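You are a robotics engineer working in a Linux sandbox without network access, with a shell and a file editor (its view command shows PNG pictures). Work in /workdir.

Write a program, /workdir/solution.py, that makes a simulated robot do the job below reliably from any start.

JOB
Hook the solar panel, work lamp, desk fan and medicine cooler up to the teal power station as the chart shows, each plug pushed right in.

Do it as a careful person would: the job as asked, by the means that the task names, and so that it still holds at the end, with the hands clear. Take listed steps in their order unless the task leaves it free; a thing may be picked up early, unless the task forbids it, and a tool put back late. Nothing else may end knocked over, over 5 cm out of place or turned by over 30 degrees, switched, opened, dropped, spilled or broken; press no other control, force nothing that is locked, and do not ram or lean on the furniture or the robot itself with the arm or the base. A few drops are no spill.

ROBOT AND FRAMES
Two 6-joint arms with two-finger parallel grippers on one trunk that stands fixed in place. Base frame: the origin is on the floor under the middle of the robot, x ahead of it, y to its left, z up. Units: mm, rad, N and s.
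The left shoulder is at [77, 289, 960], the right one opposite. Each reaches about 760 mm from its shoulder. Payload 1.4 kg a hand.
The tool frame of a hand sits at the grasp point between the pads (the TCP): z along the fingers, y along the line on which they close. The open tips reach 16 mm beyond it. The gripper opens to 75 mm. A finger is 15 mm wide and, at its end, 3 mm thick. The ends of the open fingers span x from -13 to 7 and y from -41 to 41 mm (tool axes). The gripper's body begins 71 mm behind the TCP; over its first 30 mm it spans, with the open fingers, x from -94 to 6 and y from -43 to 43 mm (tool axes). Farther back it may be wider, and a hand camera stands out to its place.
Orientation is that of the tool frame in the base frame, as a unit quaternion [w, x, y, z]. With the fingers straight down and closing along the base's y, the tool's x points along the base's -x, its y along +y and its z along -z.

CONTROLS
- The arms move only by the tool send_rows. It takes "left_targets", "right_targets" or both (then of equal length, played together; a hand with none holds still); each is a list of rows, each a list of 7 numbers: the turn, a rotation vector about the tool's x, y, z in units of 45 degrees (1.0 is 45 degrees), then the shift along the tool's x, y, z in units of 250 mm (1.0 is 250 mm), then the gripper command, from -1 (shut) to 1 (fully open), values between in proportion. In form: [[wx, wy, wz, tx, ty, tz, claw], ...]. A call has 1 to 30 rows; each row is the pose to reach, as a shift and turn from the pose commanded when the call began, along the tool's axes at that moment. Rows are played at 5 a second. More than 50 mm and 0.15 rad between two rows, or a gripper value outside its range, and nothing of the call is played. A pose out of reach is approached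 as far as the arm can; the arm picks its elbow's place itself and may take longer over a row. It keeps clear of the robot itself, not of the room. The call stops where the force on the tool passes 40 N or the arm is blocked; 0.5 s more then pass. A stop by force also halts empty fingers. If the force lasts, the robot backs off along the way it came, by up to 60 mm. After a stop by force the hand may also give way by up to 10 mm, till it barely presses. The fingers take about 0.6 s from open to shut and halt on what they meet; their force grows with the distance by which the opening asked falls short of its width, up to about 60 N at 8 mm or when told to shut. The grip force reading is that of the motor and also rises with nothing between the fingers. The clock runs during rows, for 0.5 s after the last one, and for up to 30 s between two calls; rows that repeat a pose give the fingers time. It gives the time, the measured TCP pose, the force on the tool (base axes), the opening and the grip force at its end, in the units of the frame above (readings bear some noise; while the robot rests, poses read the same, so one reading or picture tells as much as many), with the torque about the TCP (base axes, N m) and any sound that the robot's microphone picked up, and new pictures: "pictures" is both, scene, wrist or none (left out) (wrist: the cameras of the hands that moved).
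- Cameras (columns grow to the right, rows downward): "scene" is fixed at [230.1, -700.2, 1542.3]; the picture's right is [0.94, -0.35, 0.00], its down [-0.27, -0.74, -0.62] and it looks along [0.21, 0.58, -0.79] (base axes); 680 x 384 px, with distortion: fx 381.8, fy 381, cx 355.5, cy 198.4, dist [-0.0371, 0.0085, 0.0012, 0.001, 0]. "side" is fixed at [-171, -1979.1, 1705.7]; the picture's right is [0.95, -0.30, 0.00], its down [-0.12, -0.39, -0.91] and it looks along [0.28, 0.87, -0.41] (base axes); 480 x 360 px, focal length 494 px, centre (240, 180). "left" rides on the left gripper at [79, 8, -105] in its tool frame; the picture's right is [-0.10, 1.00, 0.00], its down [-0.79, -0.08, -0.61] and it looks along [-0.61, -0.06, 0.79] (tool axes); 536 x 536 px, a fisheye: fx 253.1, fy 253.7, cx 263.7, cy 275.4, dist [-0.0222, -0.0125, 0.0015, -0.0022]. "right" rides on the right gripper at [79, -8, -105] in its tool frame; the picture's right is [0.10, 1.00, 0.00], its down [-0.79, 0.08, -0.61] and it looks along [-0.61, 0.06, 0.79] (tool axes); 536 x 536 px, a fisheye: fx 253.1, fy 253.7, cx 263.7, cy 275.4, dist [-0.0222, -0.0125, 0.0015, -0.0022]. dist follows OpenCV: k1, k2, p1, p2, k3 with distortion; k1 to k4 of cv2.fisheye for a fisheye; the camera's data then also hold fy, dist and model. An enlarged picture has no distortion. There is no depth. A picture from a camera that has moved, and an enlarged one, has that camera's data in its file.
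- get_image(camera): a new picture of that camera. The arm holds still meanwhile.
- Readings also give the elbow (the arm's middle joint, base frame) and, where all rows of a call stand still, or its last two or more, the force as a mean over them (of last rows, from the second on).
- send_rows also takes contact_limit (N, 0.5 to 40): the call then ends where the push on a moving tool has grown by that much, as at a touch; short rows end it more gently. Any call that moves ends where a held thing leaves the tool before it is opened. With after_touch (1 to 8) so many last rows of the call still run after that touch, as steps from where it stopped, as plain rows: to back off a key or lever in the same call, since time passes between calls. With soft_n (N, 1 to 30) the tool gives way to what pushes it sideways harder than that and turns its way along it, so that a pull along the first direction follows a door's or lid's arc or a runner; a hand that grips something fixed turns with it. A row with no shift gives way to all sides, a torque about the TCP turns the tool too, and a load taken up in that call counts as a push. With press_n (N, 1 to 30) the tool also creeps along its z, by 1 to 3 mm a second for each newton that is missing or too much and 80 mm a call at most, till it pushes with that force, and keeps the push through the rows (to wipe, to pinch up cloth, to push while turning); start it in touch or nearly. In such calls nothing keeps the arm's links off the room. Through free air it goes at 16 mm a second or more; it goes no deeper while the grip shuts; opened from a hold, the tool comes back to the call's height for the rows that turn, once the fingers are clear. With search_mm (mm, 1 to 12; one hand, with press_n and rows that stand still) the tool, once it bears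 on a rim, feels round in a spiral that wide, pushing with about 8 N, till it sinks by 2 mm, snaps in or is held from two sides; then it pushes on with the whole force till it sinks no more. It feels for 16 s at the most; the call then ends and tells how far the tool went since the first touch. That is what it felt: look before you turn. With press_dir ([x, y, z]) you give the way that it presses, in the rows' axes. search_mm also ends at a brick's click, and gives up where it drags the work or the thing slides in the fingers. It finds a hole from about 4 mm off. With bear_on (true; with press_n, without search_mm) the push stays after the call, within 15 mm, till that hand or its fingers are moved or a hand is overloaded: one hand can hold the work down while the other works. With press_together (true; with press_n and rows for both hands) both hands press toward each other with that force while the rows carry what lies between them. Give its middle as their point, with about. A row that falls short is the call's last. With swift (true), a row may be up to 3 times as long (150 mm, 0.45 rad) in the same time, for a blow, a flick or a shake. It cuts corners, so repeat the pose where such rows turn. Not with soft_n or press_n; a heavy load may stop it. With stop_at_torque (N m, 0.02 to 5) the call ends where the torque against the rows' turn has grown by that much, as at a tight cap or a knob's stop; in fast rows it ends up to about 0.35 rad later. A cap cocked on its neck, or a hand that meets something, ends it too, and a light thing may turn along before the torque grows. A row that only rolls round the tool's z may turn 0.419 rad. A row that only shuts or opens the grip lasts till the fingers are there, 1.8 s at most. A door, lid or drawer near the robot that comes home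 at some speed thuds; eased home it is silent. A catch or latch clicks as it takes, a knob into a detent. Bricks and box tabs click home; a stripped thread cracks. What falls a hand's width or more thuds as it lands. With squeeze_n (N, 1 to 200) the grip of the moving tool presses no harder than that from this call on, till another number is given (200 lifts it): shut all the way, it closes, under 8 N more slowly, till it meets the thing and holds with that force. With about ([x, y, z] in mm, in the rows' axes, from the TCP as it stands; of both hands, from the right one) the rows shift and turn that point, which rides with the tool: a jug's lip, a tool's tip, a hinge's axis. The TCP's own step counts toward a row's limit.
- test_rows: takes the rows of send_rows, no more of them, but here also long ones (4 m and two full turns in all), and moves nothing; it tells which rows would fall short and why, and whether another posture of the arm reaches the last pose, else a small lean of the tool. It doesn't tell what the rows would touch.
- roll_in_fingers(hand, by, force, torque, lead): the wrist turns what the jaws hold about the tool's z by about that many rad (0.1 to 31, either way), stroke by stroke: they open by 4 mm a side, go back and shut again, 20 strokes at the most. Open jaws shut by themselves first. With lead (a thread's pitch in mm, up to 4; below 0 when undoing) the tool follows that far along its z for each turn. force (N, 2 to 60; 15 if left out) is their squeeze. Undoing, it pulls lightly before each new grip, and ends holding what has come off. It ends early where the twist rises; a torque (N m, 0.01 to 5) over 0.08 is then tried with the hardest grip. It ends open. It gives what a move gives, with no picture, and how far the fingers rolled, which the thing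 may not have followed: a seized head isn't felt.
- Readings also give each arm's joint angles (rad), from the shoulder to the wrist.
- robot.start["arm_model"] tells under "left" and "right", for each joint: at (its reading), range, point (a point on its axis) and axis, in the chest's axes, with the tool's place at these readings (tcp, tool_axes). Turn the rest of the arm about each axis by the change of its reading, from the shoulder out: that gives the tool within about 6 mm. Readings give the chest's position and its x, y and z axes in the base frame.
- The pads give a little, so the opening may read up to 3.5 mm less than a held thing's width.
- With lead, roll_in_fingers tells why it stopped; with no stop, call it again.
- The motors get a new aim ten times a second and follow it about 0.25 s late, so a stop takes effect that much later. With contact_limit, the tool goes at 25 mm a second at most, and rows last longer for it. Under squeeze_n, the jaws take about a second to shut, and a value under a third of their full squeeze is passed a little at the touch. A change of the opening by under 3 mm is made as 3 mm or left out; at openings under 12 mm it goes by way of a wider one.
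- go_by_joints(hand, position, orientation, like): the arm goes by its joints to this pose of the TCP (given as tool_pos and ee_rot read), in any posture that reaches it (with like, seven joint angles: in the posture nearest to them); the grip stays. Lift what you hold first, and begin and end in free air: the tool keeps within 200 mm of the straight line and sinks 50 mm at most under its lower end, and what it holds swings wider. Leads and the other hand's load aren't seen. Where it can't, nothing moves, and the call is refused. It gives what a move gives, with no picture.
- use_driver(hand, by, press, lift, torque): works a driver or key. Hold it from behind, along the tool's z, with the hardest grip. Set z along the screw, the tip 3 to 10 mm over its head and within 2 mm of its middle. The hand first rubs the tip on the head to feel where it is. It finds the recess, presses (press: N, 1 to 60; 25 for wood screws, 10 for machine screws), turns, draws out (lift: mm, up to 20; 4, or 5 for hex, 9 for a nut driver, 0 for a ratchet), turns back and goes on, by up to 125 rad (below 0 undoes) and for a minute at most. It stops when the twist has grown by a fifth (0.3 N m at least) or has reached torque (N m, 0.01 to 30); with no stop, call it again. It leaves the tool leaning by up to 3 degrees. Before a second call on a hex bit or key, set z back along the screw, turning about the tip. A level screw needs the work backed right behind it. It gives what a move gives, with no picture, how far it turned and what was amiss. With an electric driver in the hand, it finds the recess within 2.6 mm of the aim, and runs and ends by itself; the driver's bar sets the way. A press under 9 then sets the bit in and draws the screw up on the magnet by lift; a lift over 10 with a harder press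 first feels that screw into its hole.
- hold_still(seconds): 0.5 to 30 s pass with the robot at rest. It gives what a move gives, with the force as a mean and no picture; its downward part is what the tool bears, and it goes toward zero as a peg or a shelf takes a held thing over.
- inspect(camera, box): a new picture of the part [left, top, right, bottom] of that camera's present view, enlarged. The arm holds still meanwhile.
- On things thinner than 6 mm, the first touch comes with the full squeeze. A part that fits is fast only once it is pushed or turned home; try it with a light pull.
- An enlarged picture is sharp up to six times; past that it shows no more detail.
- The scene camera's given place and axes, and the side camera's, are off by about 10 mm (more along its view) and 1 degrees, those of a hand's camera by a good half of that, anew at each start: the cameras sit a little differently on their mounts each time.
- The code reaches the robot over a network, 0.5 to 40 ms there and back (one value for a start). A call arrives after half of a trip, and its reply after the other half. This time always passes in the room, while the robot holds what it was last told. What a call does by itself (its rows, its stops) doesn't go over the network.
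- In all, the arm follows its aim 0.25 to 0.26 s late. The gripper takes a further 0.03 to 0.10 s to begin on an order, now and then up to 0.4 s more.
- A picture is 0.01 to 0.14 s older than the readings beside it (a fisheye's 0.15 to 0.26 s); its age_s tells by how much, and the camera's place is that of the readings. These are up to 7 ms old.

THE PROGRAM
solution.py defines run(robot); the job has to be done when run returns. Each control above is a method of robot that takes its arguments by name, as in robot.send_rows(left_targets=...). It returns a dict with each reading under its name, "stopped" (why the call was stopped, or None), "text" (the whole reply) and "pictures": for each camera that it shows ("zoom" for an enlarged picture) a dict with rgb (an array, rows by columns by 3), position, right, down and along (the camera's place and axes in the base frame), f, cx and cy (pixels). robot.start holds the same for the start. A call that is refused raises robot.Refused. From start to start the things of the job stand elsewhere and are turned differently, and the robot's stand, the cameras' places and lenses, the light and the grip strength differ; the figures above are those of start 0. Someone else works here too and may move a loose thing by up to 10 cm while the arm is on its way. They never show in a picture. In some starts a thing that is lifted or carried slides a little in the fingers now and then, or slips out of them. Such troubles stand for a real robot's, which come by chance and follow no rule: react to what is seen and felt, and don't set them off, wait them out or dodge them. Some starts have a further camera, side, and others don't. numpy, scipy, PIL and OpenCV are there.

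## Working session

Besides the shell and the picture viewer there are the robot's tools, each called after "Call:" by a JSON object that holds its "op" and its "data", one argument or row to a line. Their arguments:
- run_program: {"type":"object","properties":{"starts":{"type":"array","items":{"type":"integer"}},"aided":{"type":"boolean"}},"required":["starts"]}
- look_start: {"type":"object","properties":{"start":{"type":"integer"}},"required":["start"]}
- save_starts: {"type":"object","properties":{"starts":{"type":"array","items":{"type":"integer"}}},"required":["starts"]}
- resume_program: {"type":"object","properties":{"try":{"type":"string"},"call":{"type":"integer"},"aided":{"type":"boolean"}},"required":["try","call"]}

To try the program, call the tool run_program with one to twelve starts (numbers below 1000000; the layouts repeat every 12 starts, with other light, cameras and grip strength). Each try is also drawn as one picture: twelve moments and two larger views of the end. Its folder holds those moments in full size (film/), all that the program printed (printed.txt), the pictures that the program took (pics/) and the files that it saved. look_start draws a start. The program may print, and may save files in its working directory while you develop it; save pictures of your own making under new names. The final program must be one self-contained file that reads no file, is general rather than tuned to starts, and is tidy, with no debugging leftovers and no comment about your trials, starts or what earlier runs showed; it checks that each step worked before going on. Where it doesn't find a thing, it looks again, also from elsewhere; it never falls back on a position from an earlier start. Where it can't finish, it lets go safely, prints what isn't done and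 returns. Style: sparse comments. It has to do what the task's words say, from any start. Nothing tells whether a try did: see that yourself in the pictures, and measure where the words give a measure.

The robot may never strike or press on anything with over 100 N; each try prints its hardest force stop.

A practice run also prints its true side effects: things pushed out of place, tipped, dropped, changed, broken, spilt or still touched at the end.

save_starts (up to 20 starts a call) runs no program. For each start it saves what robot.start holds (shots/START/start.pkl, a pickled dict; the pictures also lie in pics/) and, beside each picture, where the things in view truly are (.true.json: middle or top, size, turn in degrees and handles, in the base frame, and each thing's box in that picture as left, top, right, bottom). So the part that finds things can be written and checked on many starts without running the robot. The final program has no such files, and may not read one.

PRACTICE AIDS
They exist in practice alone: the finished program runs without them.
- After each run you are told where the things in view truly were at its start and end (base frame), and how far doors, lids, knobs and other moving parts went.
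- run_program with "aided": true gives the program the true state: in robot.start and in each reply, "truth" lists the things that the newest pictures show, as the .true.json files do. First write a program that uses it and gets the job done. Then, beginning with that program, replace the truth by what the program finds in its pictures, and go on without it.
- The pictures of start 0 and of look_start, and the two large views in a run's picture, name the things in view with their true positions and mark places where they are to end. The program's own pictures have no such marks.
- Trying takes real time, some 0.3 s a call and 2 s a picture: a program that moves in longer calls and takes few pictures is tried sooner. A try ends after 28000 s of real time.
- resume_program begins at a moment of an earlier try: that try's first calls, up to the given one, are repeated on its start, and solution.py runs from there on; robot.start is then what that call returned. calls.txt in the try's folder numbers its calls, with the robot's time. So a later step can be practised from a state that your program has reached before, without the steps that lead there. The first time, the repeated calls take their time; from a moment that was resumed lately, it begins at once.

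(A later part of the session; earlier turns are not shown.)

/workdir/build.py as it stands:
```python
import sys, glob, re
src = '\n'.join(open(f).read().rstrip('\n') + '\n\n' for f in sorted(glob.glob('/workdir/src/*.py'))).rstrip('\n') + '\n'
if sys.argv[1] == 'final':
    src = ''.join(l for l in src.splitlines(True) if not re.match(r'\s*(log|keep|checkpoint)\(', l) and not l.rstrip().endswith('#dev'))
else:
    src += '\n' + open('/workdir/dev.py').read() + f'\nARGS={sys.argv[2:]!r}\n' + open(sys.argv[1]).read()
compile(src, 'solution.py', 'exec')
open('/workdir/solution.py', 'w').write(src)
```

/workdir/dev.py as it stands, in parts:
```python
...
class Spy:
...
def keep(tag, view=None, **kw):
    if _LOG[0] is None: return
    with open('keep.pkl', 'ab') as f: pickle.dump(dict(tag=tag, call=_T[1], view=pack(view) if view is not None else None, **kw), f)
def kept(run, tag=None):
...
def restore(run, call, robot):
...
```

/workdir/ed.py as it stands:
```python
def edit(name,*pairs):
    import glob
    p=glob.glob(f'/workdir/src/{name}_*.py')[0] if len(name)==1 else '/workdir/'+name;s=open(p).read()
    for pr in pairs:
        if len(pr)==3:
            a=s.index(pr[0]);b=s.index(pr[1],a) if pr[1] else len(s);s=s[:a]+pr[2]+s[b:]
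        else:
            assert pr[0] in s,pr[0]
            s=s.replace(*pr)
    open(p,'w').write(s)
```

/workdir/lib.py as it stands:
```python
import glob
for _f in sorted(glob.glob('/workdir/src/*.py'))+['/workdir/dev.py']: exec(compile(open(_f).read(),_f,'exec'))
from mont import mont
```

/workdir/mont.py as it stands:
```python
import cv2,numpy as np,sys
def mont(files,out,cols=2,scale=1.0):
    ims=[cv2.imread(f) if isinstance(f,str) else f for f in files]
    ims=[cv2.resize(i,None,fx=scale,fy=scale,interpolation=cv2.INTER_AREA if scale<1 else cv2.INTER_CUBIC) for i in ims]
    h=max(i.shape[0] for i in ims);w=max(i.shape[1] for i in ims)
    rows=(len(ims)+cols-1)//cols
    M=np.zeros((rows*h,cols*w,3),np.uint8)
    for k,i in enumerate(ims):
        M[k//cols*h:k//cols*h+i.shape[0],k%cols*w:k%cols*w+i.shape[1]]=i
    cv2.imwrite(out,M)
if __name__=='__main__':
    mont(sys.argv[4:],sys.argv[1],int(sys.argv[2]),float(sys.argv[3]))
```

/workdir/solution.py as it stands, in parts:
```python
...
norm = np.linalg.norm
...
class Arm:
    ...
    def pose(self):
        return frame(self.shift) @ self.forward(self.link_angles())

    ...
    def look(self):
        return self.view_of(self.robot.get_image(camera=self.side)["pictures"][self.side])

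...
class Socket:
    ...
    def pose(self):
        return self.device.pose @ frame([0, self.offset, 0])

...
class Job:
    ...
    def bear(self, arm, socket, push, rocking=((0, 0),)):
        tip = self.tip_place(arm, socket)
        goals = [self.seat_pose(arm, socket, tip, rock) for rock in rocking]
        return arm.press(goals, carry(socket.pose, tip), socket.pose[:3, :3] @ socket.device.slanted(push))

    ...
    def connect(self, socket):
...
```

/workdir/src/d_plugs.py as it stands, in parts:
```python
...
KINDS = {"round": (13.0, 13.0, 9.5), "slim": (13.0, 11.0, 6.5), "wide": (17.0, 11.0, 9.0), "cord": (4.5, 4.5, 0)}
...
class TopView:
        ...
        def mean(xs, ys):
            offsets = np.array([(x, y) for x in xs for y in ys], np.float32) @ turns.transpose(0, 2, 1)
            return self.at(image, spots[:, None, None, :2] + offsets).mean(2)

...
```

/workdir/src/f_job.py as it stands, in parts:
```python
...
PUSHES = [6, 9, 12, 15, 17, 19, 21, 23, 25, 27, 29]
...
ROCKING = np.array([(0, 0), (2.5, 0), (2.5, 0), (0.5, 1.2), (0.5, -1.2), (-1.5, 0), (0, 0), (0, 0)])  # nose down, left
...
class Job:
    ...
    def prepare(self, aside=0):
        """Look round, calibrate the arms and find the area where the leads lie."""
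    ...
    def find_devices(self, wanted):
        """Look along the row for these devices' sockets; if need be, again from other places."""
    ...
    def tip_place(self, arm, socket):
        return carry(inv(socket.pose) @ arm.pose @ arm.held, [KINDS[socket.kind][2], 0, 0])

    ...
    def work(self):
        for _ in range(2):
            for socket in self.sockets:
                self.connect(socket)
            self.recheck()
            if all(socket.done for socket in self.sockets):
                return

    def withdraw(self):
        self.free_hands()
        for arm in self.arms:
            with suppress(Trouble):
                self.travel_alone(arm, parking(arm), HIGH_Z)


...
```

View /workdir/v/a.png

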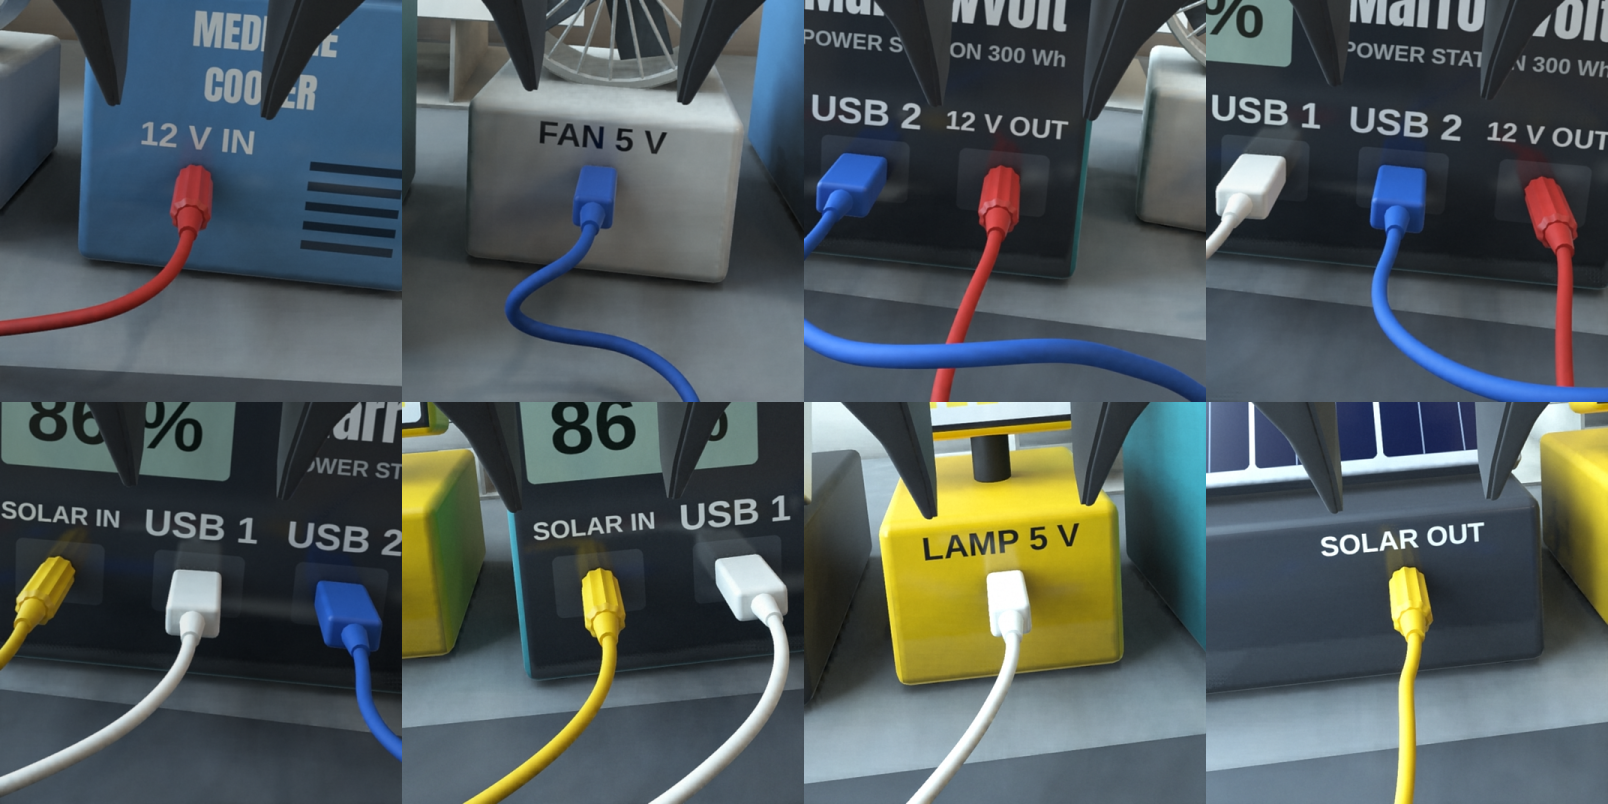

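View /workdir/runs/042_start80/film.png

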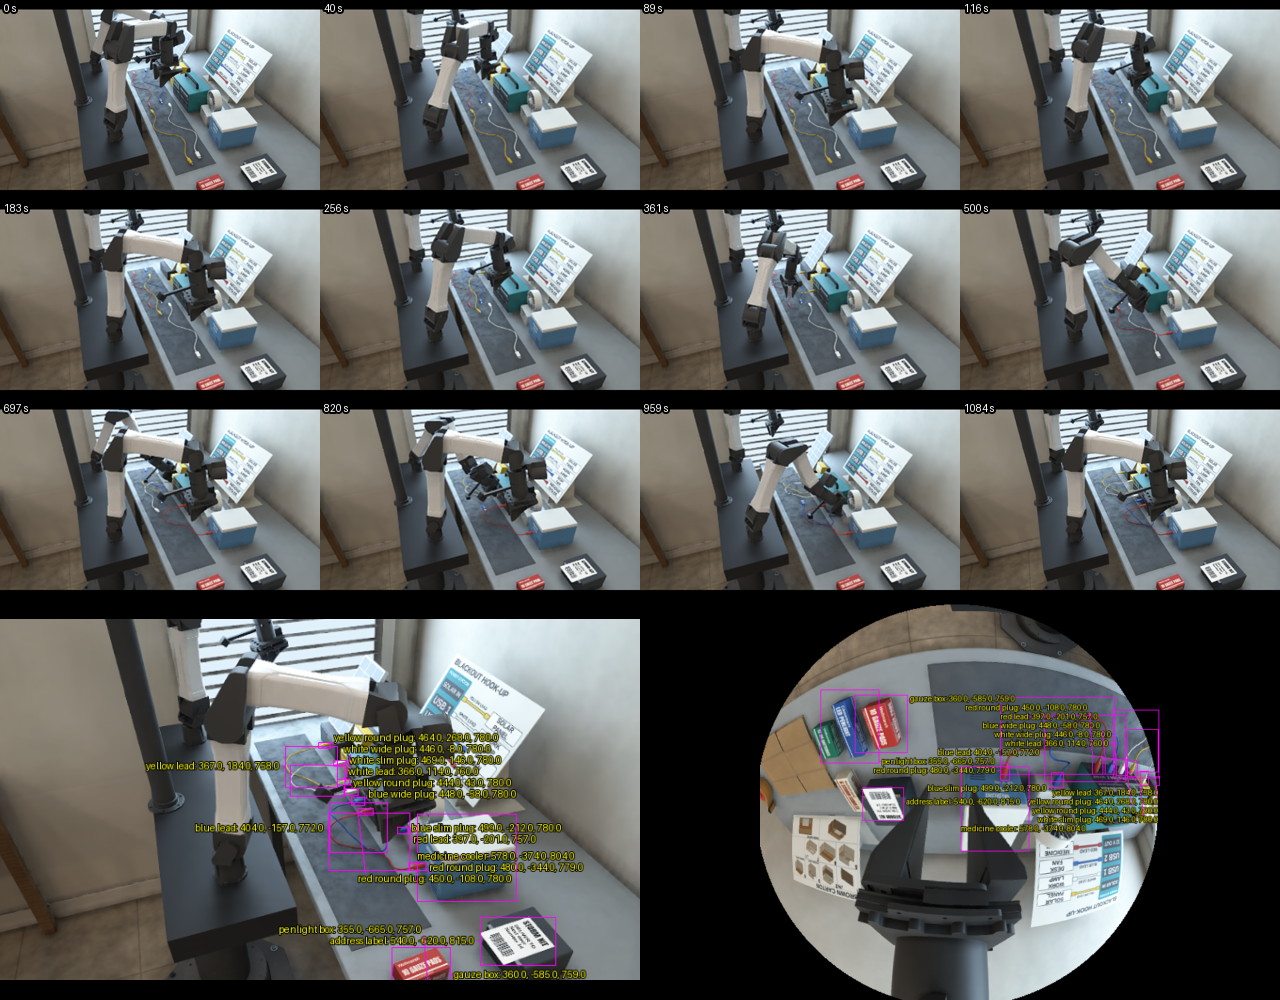

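```bash
cd /workdir && grep -E "CHECKPOINT|INSERT" runs/038_start56/log.txt | head -8 && cat > e9.py <<'E'
def run(robot):
    robot=Spy(robot)
    job=restore(ARGS[0],int(ARGS[1]),robot)
    def show(tag,arm,socket):
        arm.look()
        near=[t for t in robot.truth if 'plug' in t['name'] and norm(np.array(t['middle'])-socket.pose[:3,3])<45 or socket.device.name in t['name']]
        print(socket.label,tag,[(t['middle']) for t in near],arm.heard)
    old=Job.push_home
    def push_home(self,arm,socket,most,sway=1.0):
        g=old(self,arm,socket,most,sway)
        if arm.snapped:
            show('snapped',arm,socket)
            for p in (8,14,19,23,27): self.bear(arm,socket,p)
            show('27 N',arm,socket)
            for p in (14,0): self.bear(arm,socket,p)
            show('eased',arm,socket)
        return g
    Job.push_home=push_home
    try:
        for s in job.sockets[:4]: job.connect(s)
    except Exception: print(traceback.format_exc())
E
C=$(grep "CHECKPOINT SOLAR OUT" runs/038_start56/log.txt | tail -1 | sed 's/^\[\([0-9]*\) .*/\1/'); echo $C; python3 build.py e9.py 038_start56 $C; head -c 400 shots/0/pics/000_scene.true.json
```

```text
[51 71s] CHECKPOINT prepared
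[62 102s] CHECKPOINT SOLAR OUT
[87 160s] CHECKPOINT SOLAR OUT
[101 190s] INSERT SOLAR OUT left
[131 245s] CHECKPOINT SOLAR IN
[142 266s] INSERT SOLAR IN left
[175 332s] CHECKPOINT 12 V IN
[199 388s] CHECKPOINT 12 V IN
87
{"time_s": 0.0, "things": [{"name": "yellow lead", "centre": [366.0, -251.0, 744.0], "corners": [[357.0, -419.0, 748.0], [357.0, -419.0, 748.0], [375.0, -84.0, 748.0], [375.0, -84.0, 748.0]], "top_z": 748.0, "box": [320, 202, 374, 316]}, {"name": "yellow round plug", "centre": [376.0, -63.0, 748.0], "size": [13.0, 13.0, 48.0], "yaw": -3.0, "tilt": 90, "foot_top_z": [742.0, 755.0], "box": [321, 189
```

```bash
cd /workdir && sed -i "s/t\['middle'\]/t['centre']/g" e9.py && python3 build.py e9.py 038_start56 87
```

```text
(no output)
```

Call:
{"op": "resume_program", "data": {
  "try": "038_start56",
  "call": 87,
  "aided": true
}}

```text
start 56: the program ran to its end; ended at 615 s after 245 calls; force stops 0; side effects: none; picture: runs/043_start56/film.png
truly, at the start (base frame, mm): yellow lead middle [314.0, -253.0, 744.0]; yellow round plug middle [289.0, -65.0, 748.0], turned 8.0 degrees; yellow round plug middle [339.0, -440.0, 748.0], turned -172.0 degrees; white lead middle [393.0, -231.0, 744.0]; white slim plug middle [398.0, -43.0, 747.0], turned -2.0 degrees; white wide plug middle [387.0, -419.0, 747.0], turned 178.0 degrees; blue lead middle [374.0, 203.0, 744.0]; blue wide plug middle [383.0, 392.0, 747.0], turned -3.0 degrees; blue slim plug middle [364.0, 16.0, 747.0], turned 177.0 degrees; red lead middle [292.0, 189.0, 744.0]; red round plug middle [294.0, 378.0, 748.0], turned -1.0 degrees; red round plug middle [290.0, 0.0, 748.0], turned 179.0 degrees; work lamp middle [540.0, 145.0, 814.0], turned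 -91.0 degrees; teal power station middle [527.0, -31.0, 819.0], turned -88.0 degrees; desk fan middle [569.0, -222.0, 827.0], turned -98.0 degrees; solar panel middle [567.0, 297.0, 883.0], turned -91.0 degrees
truly, at the end (base frame, mm): yellow lead middle [368.0, 185.0, 760.0]; yellow round plug middle [466.0, 268.0, 780.0], turned -91.0 degrees; yellow round plug middle [445.0, 43.0, 780.0], turned -89.0 degrees; white lead middle [393.0, -231.0, 744.0]; white slim plug middle [398.0, -43.0, 747.0], turned -2.0 degrees; white wide plug middle [387.0, -419.0, 747.0], turned 178.0 degrees; blue lead middle [374.0, 203.0, 744.0]; blue wide plug middle [383.0, 392.0, 747.0], turned -3.0 degrees; blue slim plug middle [364.0, 16.0, 747.0], turned 177.0 degrees; red lead middle [384.0, -200.0, 760.0]; red round plug middle [450.0, -108.0, 780.0], turned -88.0 degrees; red round plug middle [481.0, -345.0, 780.0], turned -95.0 degrees; teal power station middle [527.0, -31.0, 819.0], turned -88.0 degrees; desk fan middle [569.0, -222.0, 827.0], turned -98.0 degrees; work lamp middle [540.0, 145.0, 814.0], turned -91.0 degrees; medicine cooler middle [578.0, -374.0, 804.0], turned -95.0 degrees
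SOLAR OUT snapped [[464.0, 268.0, 780.0], [567.0, 297.0, 883.0]] snap
SOLAR OUT 27 N [[466.0, 268.0, 780.0], [567.0, 297.0, 883.0]] snap
SOLAR OUT eased [[466.0, 268.0, 780.0], [567.0, 297.0, 883.0]] snap
SOLAR IN snapped [[444.0, 43.0, 781.0], [527.0, -31.0, 819.0]] snap
SOLAR IN 27 N [[445.0, 43.0, 781.0], [527.0, -31.0, 819.0]] snap
SOLAR IN eased [[445.0, 43.0, 781.0], [527.0, -31.0, 819.0]] snap
12 V IN snapped [[480.0, -345.0, 780.0], [578.0, -374.0, 804.0]] snap
12 V IN 27 N [[481.0, -345.0, 780.0], [578.0, -374.0, 804.0]] snap
12 V IN eased [[481.0, -345.0, 780.0], [578.0, -374.0, 804.0]] snap
12 V OUT snapped [[450.0, -108.0, 780.0], [527.0, -31.0, 819.0]] snap
12 V OUT 27 N [[450.0, -108.0, 780.0], [527.0, -31.0, 819.0]] snap
12 V OUT eased [[450.0, -108.0, 780.0], [527.0, -31.0, 819.0]] snap
```

```bash
cd /workdir && cat > e9.py <<'E'
def run(robot):
    robot=Spy(robot)
    def state(arm,socket):
        arm.look()
        p=[t for t in robot.truth if socket.colour in t['name'] and 'plug' in t['name'] and norm(np.array(t['centre'])-socket.pose[:3,3])<45]
        d=[t for t in robot.truth if socket.device.name in t['name']]
        return p,d,arm.heard
    def push_home(self, arm, socket, most, sway=1.0):
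        tips = []
        for push, rock in [(push, rock) for push in PUSHES if push <= most for rock in (False, True)]:
            if rock and (len(tips) < 2 or push < 15 and tips[-1][0] > tips[-2][0] + 0.55):
                continue
            stop = self.bear(arm, socket, push, sway * ROCKING if rock else ROCKING[:1])
            tips.append(self.tip_place(arm, socket))
            gain = tips[-1] - tips[0]
            missed = not socket.filled and gain[0] < 1 and (push >= 15 or norm(gain[1:]) > 4)
            sagging = push >= 15 and (socket.filled or gain[0] > 2) and tips[-1][2] < tips[-3][2] - 2
            if arm.snapped or stop or missed or sagging or norm(gain) > KINDS[socket.kind][2]:
                break
        if arm.snapped:
            rows=[(push,self.tip_place(arm,socket),*state(arm,socket))]
            for more in (3,6,9):
                f=min(push+more,30);self.bear(arm,socket,f);rows.append((f,self.tip_place(arm,socket),*state(arm,socket)))
            keep('seat',label=socket.label,rows=rows,S=socket.pose)
        for less in (push / 2, 0):
            self.bear(arm, socket, less)
        return gain[0]
    Job.push_home=push_home
    try:
        job=Job(robot);job.prepare();job.find_devices(list(job.devices.values()));job.work();job.withdraw()
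        print('left:',[s.label for s in job.sockets if not s.done])
    except Exception: print(traceback.format_exc())
E
python3 build.py e9.py
cat > t21.py <<'E'
from lib import *
import os,sys
for run in sorted(glob.glob(f'runs/{sys.argv[1]}_*')):
    for d in kept(os.path.basename(run),'seat'):
        a=d['S'][:3,0];out=[]
        for f,tip,p,dev,h in d['rows']:
            if not p: out.append('-');continue
            c=np.mean([p[0]['centre']]+p[0].get('corners',[]),0)
            g=(np.array(dev[0]['centre'])-c)@a-{'SOLAR OUT':85,'12 V IN':85,'LAMP 5 V':55,'FAN 5 V':55}.get(d['label'],65) if dev else np.nan
            out.append(f"{f}N {g:.1f} z{tip[2]-d['rows'][0][1][2]:+.1f}"+('' if h=='snap' else ' '+h))
        print(run[-2:],d['label'].ljust(9),' | '.join(out))
E
```

```text
(no output)
```

Call:
{"op": "run_program", "data": {
  "starts": [74,78,80,82],
  "aided": true
}}

```text
start 74: the program ran to its end; ended at 1145 s after 618 calls; force stops 0; side effects: none; picture: runs/044_start74/film.png
truly, at the start (base frame, mm): yellow lead middle [346.0, -223.0, 744.0]; yellow round plug middle [337.0, -34.0, 748.0], turned 3.0 degrees; yellow round plug middle [355.0, -412.0, 748.0], turned -177.0 degrees; white lead middle [462.0, -173.0, 744.0]; white slim plug middle [457.0, 14.0, 747.0], turned 2.0 degrees; white wide plug middle [468.0, -362.0, 747.0], turned -178.0 degrees; blue lead middle [413.0, 206.0, 744.0]; blue wide plug middle [417.0, 395.0, 747.0], turned -1.0 degrees; blue slim plug middle [409.0, 18.0, 747.0], turned 179.0 degrees; red lead middle [393.0, 143.0, 746.0]; red round plug middle [450.0, 317.0, 748.0], turned -7.0 degrees; red round plug middle [402.0, -58.0, 748.0], turned 173.0 degrees; desk fan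 middle [570.0, -210.0, 827.0], turned -90.0 degrees; teal power station middle [601.0, -24.0, 819.0], turned -96.0 degrees; medicine cooler middle [600.0, -353.0, 804.0], turned -90.0 degrees; work lamp middle [621.0, 163.0, 814.0], turned -90.0 degrees
truly, at the end (base frame, mm): yellow lead middle [448.0, 203.0, 760.0]; yellow round plug middle [539.0, 276.0, 780.0], turned -90.0 degrees; yellow round plug middle [530.0, 59.0, 780.0], turned -96.0 degrees; white lead middle [448.0, 135.0, 760.0]; white slim plug middle [551.0, 163.0, 780.0], turned -90.0 degrees; white wide plug middle [525.0, 9.0, 780.0], turned -96.0 degrees; blue lead middle [452.0, -164.0, 766.0]; blue wide plug middle [519.0, -41.0, 780.0], turned -96.0 degrees; blue slim plug middle [499.0, -210.0, 780.0], turned -90.0 degrees; red lead middle [444.0, -188.0, 764.0]; red round plug middle [514.0, -91.0, 780.0], turned -95.0 degrees; red round plug middle [500.0, -333.0, 780.0], turned -92.0 degrees; gauze box middle [410.0, -585.0, 759.0], turned 3.0 degrees; penlight box middle [405.0, -665.0, 757.0], turned 1.0 degrees; medicine cooler middle [600.0, -353.0, 804.0], turned -90.0 degrees; address label middle [590.0, -620.0, 815.0], turned -90.0 degrees
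left: []

start 78: the program ran to its end; ended at 1241 s after 655 calls; force stops 0; side effects: none; picture: runs/044_start78/film.png
truly, at the start (base frame, mm): yellow lead middle [391.0, -354.0, 744.0]; yellow round plug middle [389.0, -165.0, 748.0], turned 1.0 degrees; yellow round plug middle [393.0, -543.0, 748.0], turned -179.0 degrees; white lead middle [461.0, -351.0, 744.0]; white slim plug middle [468.0, -163.0, 747.0], turned -2.0 degrees; white wide plug middle [454.0, -540.0, 747.0], turned 178.0 degrees; blue lead middle [436.0, 98.0, 744.0]; blue wide plug middle [426.0, 287.0, 747.0], turned 3.0 degrees; blue slim plug middle [445.0, -89.0, 747.0], turned -177.0 degrees; red lead middle [336.0, 98.0, 744.0]; red round plug middle [338.0, 287.0, 748.0], turned 0.0 degrees; red round plug middle [335.0, -91.0, 748.0], turned 180.0 degrees; teal power station middle [580.0, -125.0, 819.0], turned -90.0 degrees; desk fan middle [611.0, -307.0, 827.0], turned -93.0 degrees; work lamp middle [585.0, 44.0, 814.0], turned -96.0 degrees; solar panel middle [605.0, 201.0, 883.0], turned -84.0 degrees
truly, at the end (base frame, mm): yellow lead middle [413.0, 83.0, 758.0]; yellow round plug middle [508.0, 161.0, 779.0], turned -84.0 degrees; yellow round plug middle [501.0, -50.0, 780.0], turned -90.0 degrees; white lead middle [418.0, 22.0, 760.0]; white slim plug middle [515.0, 51.0, 780.0], turned -96.0 degrees; white wide plug middle [501.0, -100.0, 780.0], turned -90.0 degrees; blue lead middle [454.0, -248.0, 772.0]; blue wide plug middle [501.0, -150.0, 780.0], turned -90.0 degrees; blue slim plug middle [540.0, -303.0, 780.0], turned -93.0 degrees; red lead middle [450.0, -297.0, 758.0]; red round plug middle [501.0, -200.0, 780.0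], turned -90.0 degrees; red round plug middle [535.0, -438.0, 779.0], turned -89.0 degrees; gauze box middle [410.0, -685.0, 759.0], turned 3.0 degrees; medicine cooler middle [635.0, -456.0, 804.0], turned -89.0 degrees; desk fan middle [611.0, -307.0, 827.0], turned -93.0 degrees; solar panel middle [605.0, 201.0, 883.0], turned -84.0 degrees
left: []

start 80: the program ran to its end; ended at 1125 s after 605 calls; force stops 0; side effects: none; picture: runs/044_start80/film.png
truly, at the start (base frame, mm): yellow lead middle [314.0, -253.0, 744.0]; yellow round plug middle [289.0, -65.0, 748.0], turned 8.0 degrees; yellow round plug middle [339.0, -440.0, 748.0], turned -172.0 degrees; white lead middle [393.0, -231.0, 744.0]; white slim plug middle [398.0, -43.0, 747.0], turned -2.0 degrees; white wide plug middle [387.0, -419.0, 747.0], turned 178.0 degrees; blue lead middle [374.0, 203.0, 744.0]; blue wide plug middle [383.0, 392.0, 747.0], turned -3.0 degrees; blue slim plug middle [364.0, 16.0, 747.0], turned 177.0 degrees; red lead middle [292.0, 189.0, 744.0]; red round plug middle [294.0, 378.0, 748.0], turned -1.0 degrees; red round plug middle [290.0, 0.0, 748.0], turned 179.0 degrees; work lamp middle [540.0, 145.0, 814.0], turned -91.0 degrees; teal power station middle [527.0, -31.0, 819.0], turned -88.0 degrees; desk fan middle [569.0, -222.0, 827.0], turned -98.0 degrees; solar panel middle [567.0, 297.0, 883.0], turned -91.0 degrees
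truly, at the end (base frame, mm): yellow lead middle [368.0, 185.0, 759.0]; yellow round plug middle [466.0, 268.0, 780.0], turned -91.0 degrees; yellow round plug middle [446.0, 42.0, 780.0], turned -89.0 degrees; white lead middle [367.0, 114.0, 760.0]; white slim plug middle [469.0, 146.0, 780.0], turned -91.0 degrees; white wide plug middle [447.0, -8.0, 780.0], turned -88.0 degrees; blue lead middle [378.0, -103.0, 761.0]; blue wide plug middle [448.0, -58.0, 780.0], turned -89.0 degrees; blue slim plug middle [499.0, -212.0, 780.0], turned -98.0 degrees; red lead middle [387.0, -200.0, 756.0]; red round plug middle [449.0, -108.0, 780.0], turned -88.0 degrees; red round plug middle [481.0, -344.0, 780.0], turned -95.0 degrees; gauze box middle [360.0, -585.0, 759.0], turned 3.0 degrees; medicine cooler middle [578.0, -374.0, 804.0], turned -95.0 degrees; penlight box middle [355.0, -665.0, 757.0], turned 1.0 degrees; address label middle [540.0, -620.0, 815.0], turned -90.0 degrees
left: []

start 82: the program ran to its end; ended at 1263 s after 668 calls; force stops 0; side effects: none; picture: runs/044_start82/film.png
truly, at the start (base frame, mm): yellow lead middle [345.0, -177.0, 744.0]; yellow round plug middle [337.0, 12.0, 748.0], turned 3.0 degrees; yellow round plug middle [355.0, -366.0, 748.0], turned -177.0 degrees; white lead middle [449.0, -189.0, 744.0]; white slim plug middle [439.0, -1.0, 747.0], turned 3.0 degrees; white wide plug middle [460.0, -377.0, 747.0], turned -177.0 degrees; blue lead middle [449.0, 247.0, 744.0]; blue wide plug middle [459.0, 436.0, 747.0], turned -3.0 degrees; blue slim plug middle [439.0, 60.0, 747.0], turned 177.0 degrees; red lead middle [368.0, 194.0, 744.0]; red round plug middle [355.0, 382.0,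 748.0], turned 4.0 degrees; red round plug middle [381.0, 5.0, 748.0], turned -176.0 degrees; work lamp middle [570.0, 203.0, 814.0], turned -90.0 degrees; desk fan middle [586.0, -154.0, 827.0], turned -89.0 degrees; teal power station middle [588.0, 31.0, 819.0], turned -86.0 degrees; solar panel middle [602.0, 367.0, 883.0], turned -89.0 degrees
truly, at the end (base frame, mm): yellow lead middle [415.0, 241.0, 760.0]; yellow round plug middle [501.0, 335.0, 780.0], turned -89.0 degrees; yellow round plug middle [504.0, 100.0, 780.0], turned -86.0 degrees; white lead middle [409.0, 164.0, 760.0]; white slim plug middle [499.0, 203.0, 780.0], turned -90.0 degrees; white wide plug middle [507.0, 50.0, 780.0], turned -86.0 degrees; blue lead middle [416.0, -44.0, 759.0]; blue wide plug middle [511.0, 0.0, 780.0], turned -86.0 degrees; blue slim plug middle [515.0, -156.0, 779.0], turned -88.0 degrees; red lead middle [431.0, -142.0, 757.0]; red round plug middle [515.0, -50.0, 780.0], turned -85.0 degrees; red round plug middle [512.0, -288.0, 780.0], turned -92.0 degrees; gauze box middle [410.0, -535.0, 759.0], turned 3.0 degrees; penlight box middle [405.0, -615.0, 757.0], turned 1.0 degrees; solar panel middle [602.0, 367.0, 883.0], turned -89.0 degrees; address label middle [590.0, -570.0, 815.0], turned -90.0 degrees
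left: []
```

```bash
cd /workdir && python3 t21.py 044
```

```text
74 SOLAR OUT 21N 16.3 z+0.0 | 24N 16.3 z-0.4 | 27N 16.3 z-0.6 | 30N 16.3 z-0.8
74 SOLAR IN  15N 14.3 z+0.0 | 18N 14.3 z-0.2 | 21N 14.3 z-0.4 | 24N 14.3 z-0.6
74 12 V IN   21N 15.7 z+0.0 | 24N 15.7 z-0.3 | 27N 14.7 z-0.3 | 30N 14.7 z-0.5
74 12 V OUT  15N 16.5 z+0.0 | 18N 15.5 z-0.5 | 21N 15.5 z-0.7 | 24N 15.5 z-0.8
74 LAMP 5 V  17N 16.0 z+0.0 | 20N 16.0 z-0.2 | 23N 15.0 z-0.2 | 26N 15.0 z-0.5
74 USB 1     19N 16.0 z+0.0 | 22N 14.0 z-0.3 | 25N 14.0 z-0.5 | 28N 14.0 z-0.8
74 FAN 5 V   17N 16.0 z+0.0 | 20N 16.0 z-0.3 | 23N 16.0 z-0.6 | 26N 16.0 z-0.7
74 USB 2     19N 14.8 z+0.0 | 22N 14.8 z-0.9 | 25N 14.8 z-1.0 | 28N 14.8 z-1.0
78 SOLAR OUT 19N 15.7 z+0.0 | 22N 15.7 z-0.4 | 25N 15.7 z-0.5 | 28N 15.7 z-0.8
78 SOLAR IN  19N 13.4 z+0.0 | 22N 13.4 z-0.3 | 25N 13.4 z-0.8 | 28N 13.4 z-1.0
78 12 V IN   17N 14.1 z+0.0 | 20N 14.1 z-0.1 | 23N 14.1 z-0.1 | 26N 14.1 z-0.1
78 12 V OUT  17N 14.3 z+0.0 | 20N 14.3 z-0.3 | 23N 14.3 z-0.3 | 26N 14.3 z-0.4
78 LAMP 5 V  15N 15.5 z+0.0 | 18N 15.3 z+0.0 | 21N 15.3 z-0.1 | 24N 15.3 z-0.3
78 USB 1     17N 15.2 z+0.0 | 20N 15.2 z-0.4 | 23N 15.2 z-0.5 | 26N 15.2 z-0.4
78 FAN 5 V   15N 16.1 z+0.0 | 18N 16.1 z-0.3 | 21N 16.1 z-0.6 | 24N 16.1 z-0.8
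78 USB 2     17N 16.0 z+0.0 | 20N 14.0 z-0.1 | 23N 14.0 z-0.1 | 26N 14.0 z-0.4
80 SOLAR OUT 15N 16.8 z+0.0 | 18N 16.8 z-0.5 | 21N 14.8 z-0.7 | 24N 14.8 z-1.1
80 SOLAR IN  17N 16.6 z+0.0 | 20N 16.6 z-0.4 | 23N 15.6 z-0.6 | 26N 15.6 z-1.3
80 12 V IN   17N 15.5 z+0.0 | 20N 14.5 z-0.3 | 23N 14.5 z-0.6 | 26N 14.5 z-0.7
80 12 V OUT  15N 14.8 z+0.0 | 18N 12.8 z-0.3 | 21N 12.8 z-0.6 | 24N 12.8 z-0.9
80 LAMP 5 V  17N 17.0 z+0.0 | 20N 16.0 z-0.2 | 23N 16.0 z-0.9 | 26N 16.0 z-1.3
80 USB 1     19N 14.9 z+0.0 | 22N 14.9 z-0.4 | 25N 14.9 z-0.8 | 28N 14.9 z-1.2
80 FAN 5 V   17N 15.7 z+0.0 | 20N 15.7 z-0.3 | 23N 15.7 z-0.3 | 26N 15.7 z-0.5
80 USB 2     17N 15.1 z+0.0 | 20N 14.1 z-0.1 | 23N 14.1 z-0.4 | 26N 14.1 z-0.6
82 SOLAR OUT 15N 17.5 z+0.0 | 18N 16.5 z-0.4 | 21N 16.5 z-0.6 | 24N 16.5 z-0.8
82 SOLAR IN  19N 12.8 z+0.0 | 22N 12.8 z-0.4 | 25N 12.8 z-0.5 | 28N 12.8 z-0.6
82 12 V IN   21N 14.1 z+0.0 | 24N 14.1 z-0.3 | 27N 14.1 z-0.6 | 30N 14.1 z-0.9
82 12 V OUT  19N 13.9 z+0.0 | 22N 14.0 z-0.4 | 25N 14.0 z-0.6 | 28N 14.0 z-1.2
82 LAMP 5 V  15N 16.0 z+0.0 | 18N 16.0 z-0.5 | 21N 16.0 z-0.7 | 24N 16.0 z-0.9
82 USB 1     21N 15.5 z+0.0 | 24N 15.5 z-0.4 | 27N 15.5 z-0.4 | 30N 15.5 z-0.7
82 FAN 5 V   19N 16.0 z+0.0 | 22N 16.0 z-0.4 | 25N 16.0 z-1.1 | 28N 16.0 z-1.4
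82 USB 2     17N 15.0 z+0.0 | 20N 15.0 z-0.6 | 23N 15.0 z-0.8 | 26N 15.0 z-1.3
```

```bash
cd /workdir && python3 - <<'E'
from ed import edit
edit('f',('''        for less in (push / 2, 0):
            self.bear(arm, socket, less)
''','''        firmer = [min(push + more, PUSHES[-1]) for more in (3, 6, 8) if arm.snapped]  # it snaps just short of home
        for force in firmer + [push / 2, 0]:
            self.bear(arm, socket, force)
'''))
E
python3 build.py final && python3 lint.py && cp -r src old/src045 && cp solution.py old/final045.py && tail -18 solution.py
```

```text
undefined []
                self.travel_alone(arm, parking(arm), HIGH_Z)


def run(robot):
    job = Job(robot)
    try:
        try:
            job.prepare()
        except Trouble:
            job.prepare(aside=20)
        job.find_devices(list(job.devices.values()))
        job.work()
    except (Trouble, robot.Refused) as trouble:
        print("Stopped:", trouble)
    job.withdraw()
    for socket in job.sockets:
        if not socket.done:
            print(f"Not done: the {socket.colour} lead is not home in {socket.label} of the {socket.device.name}.")
```

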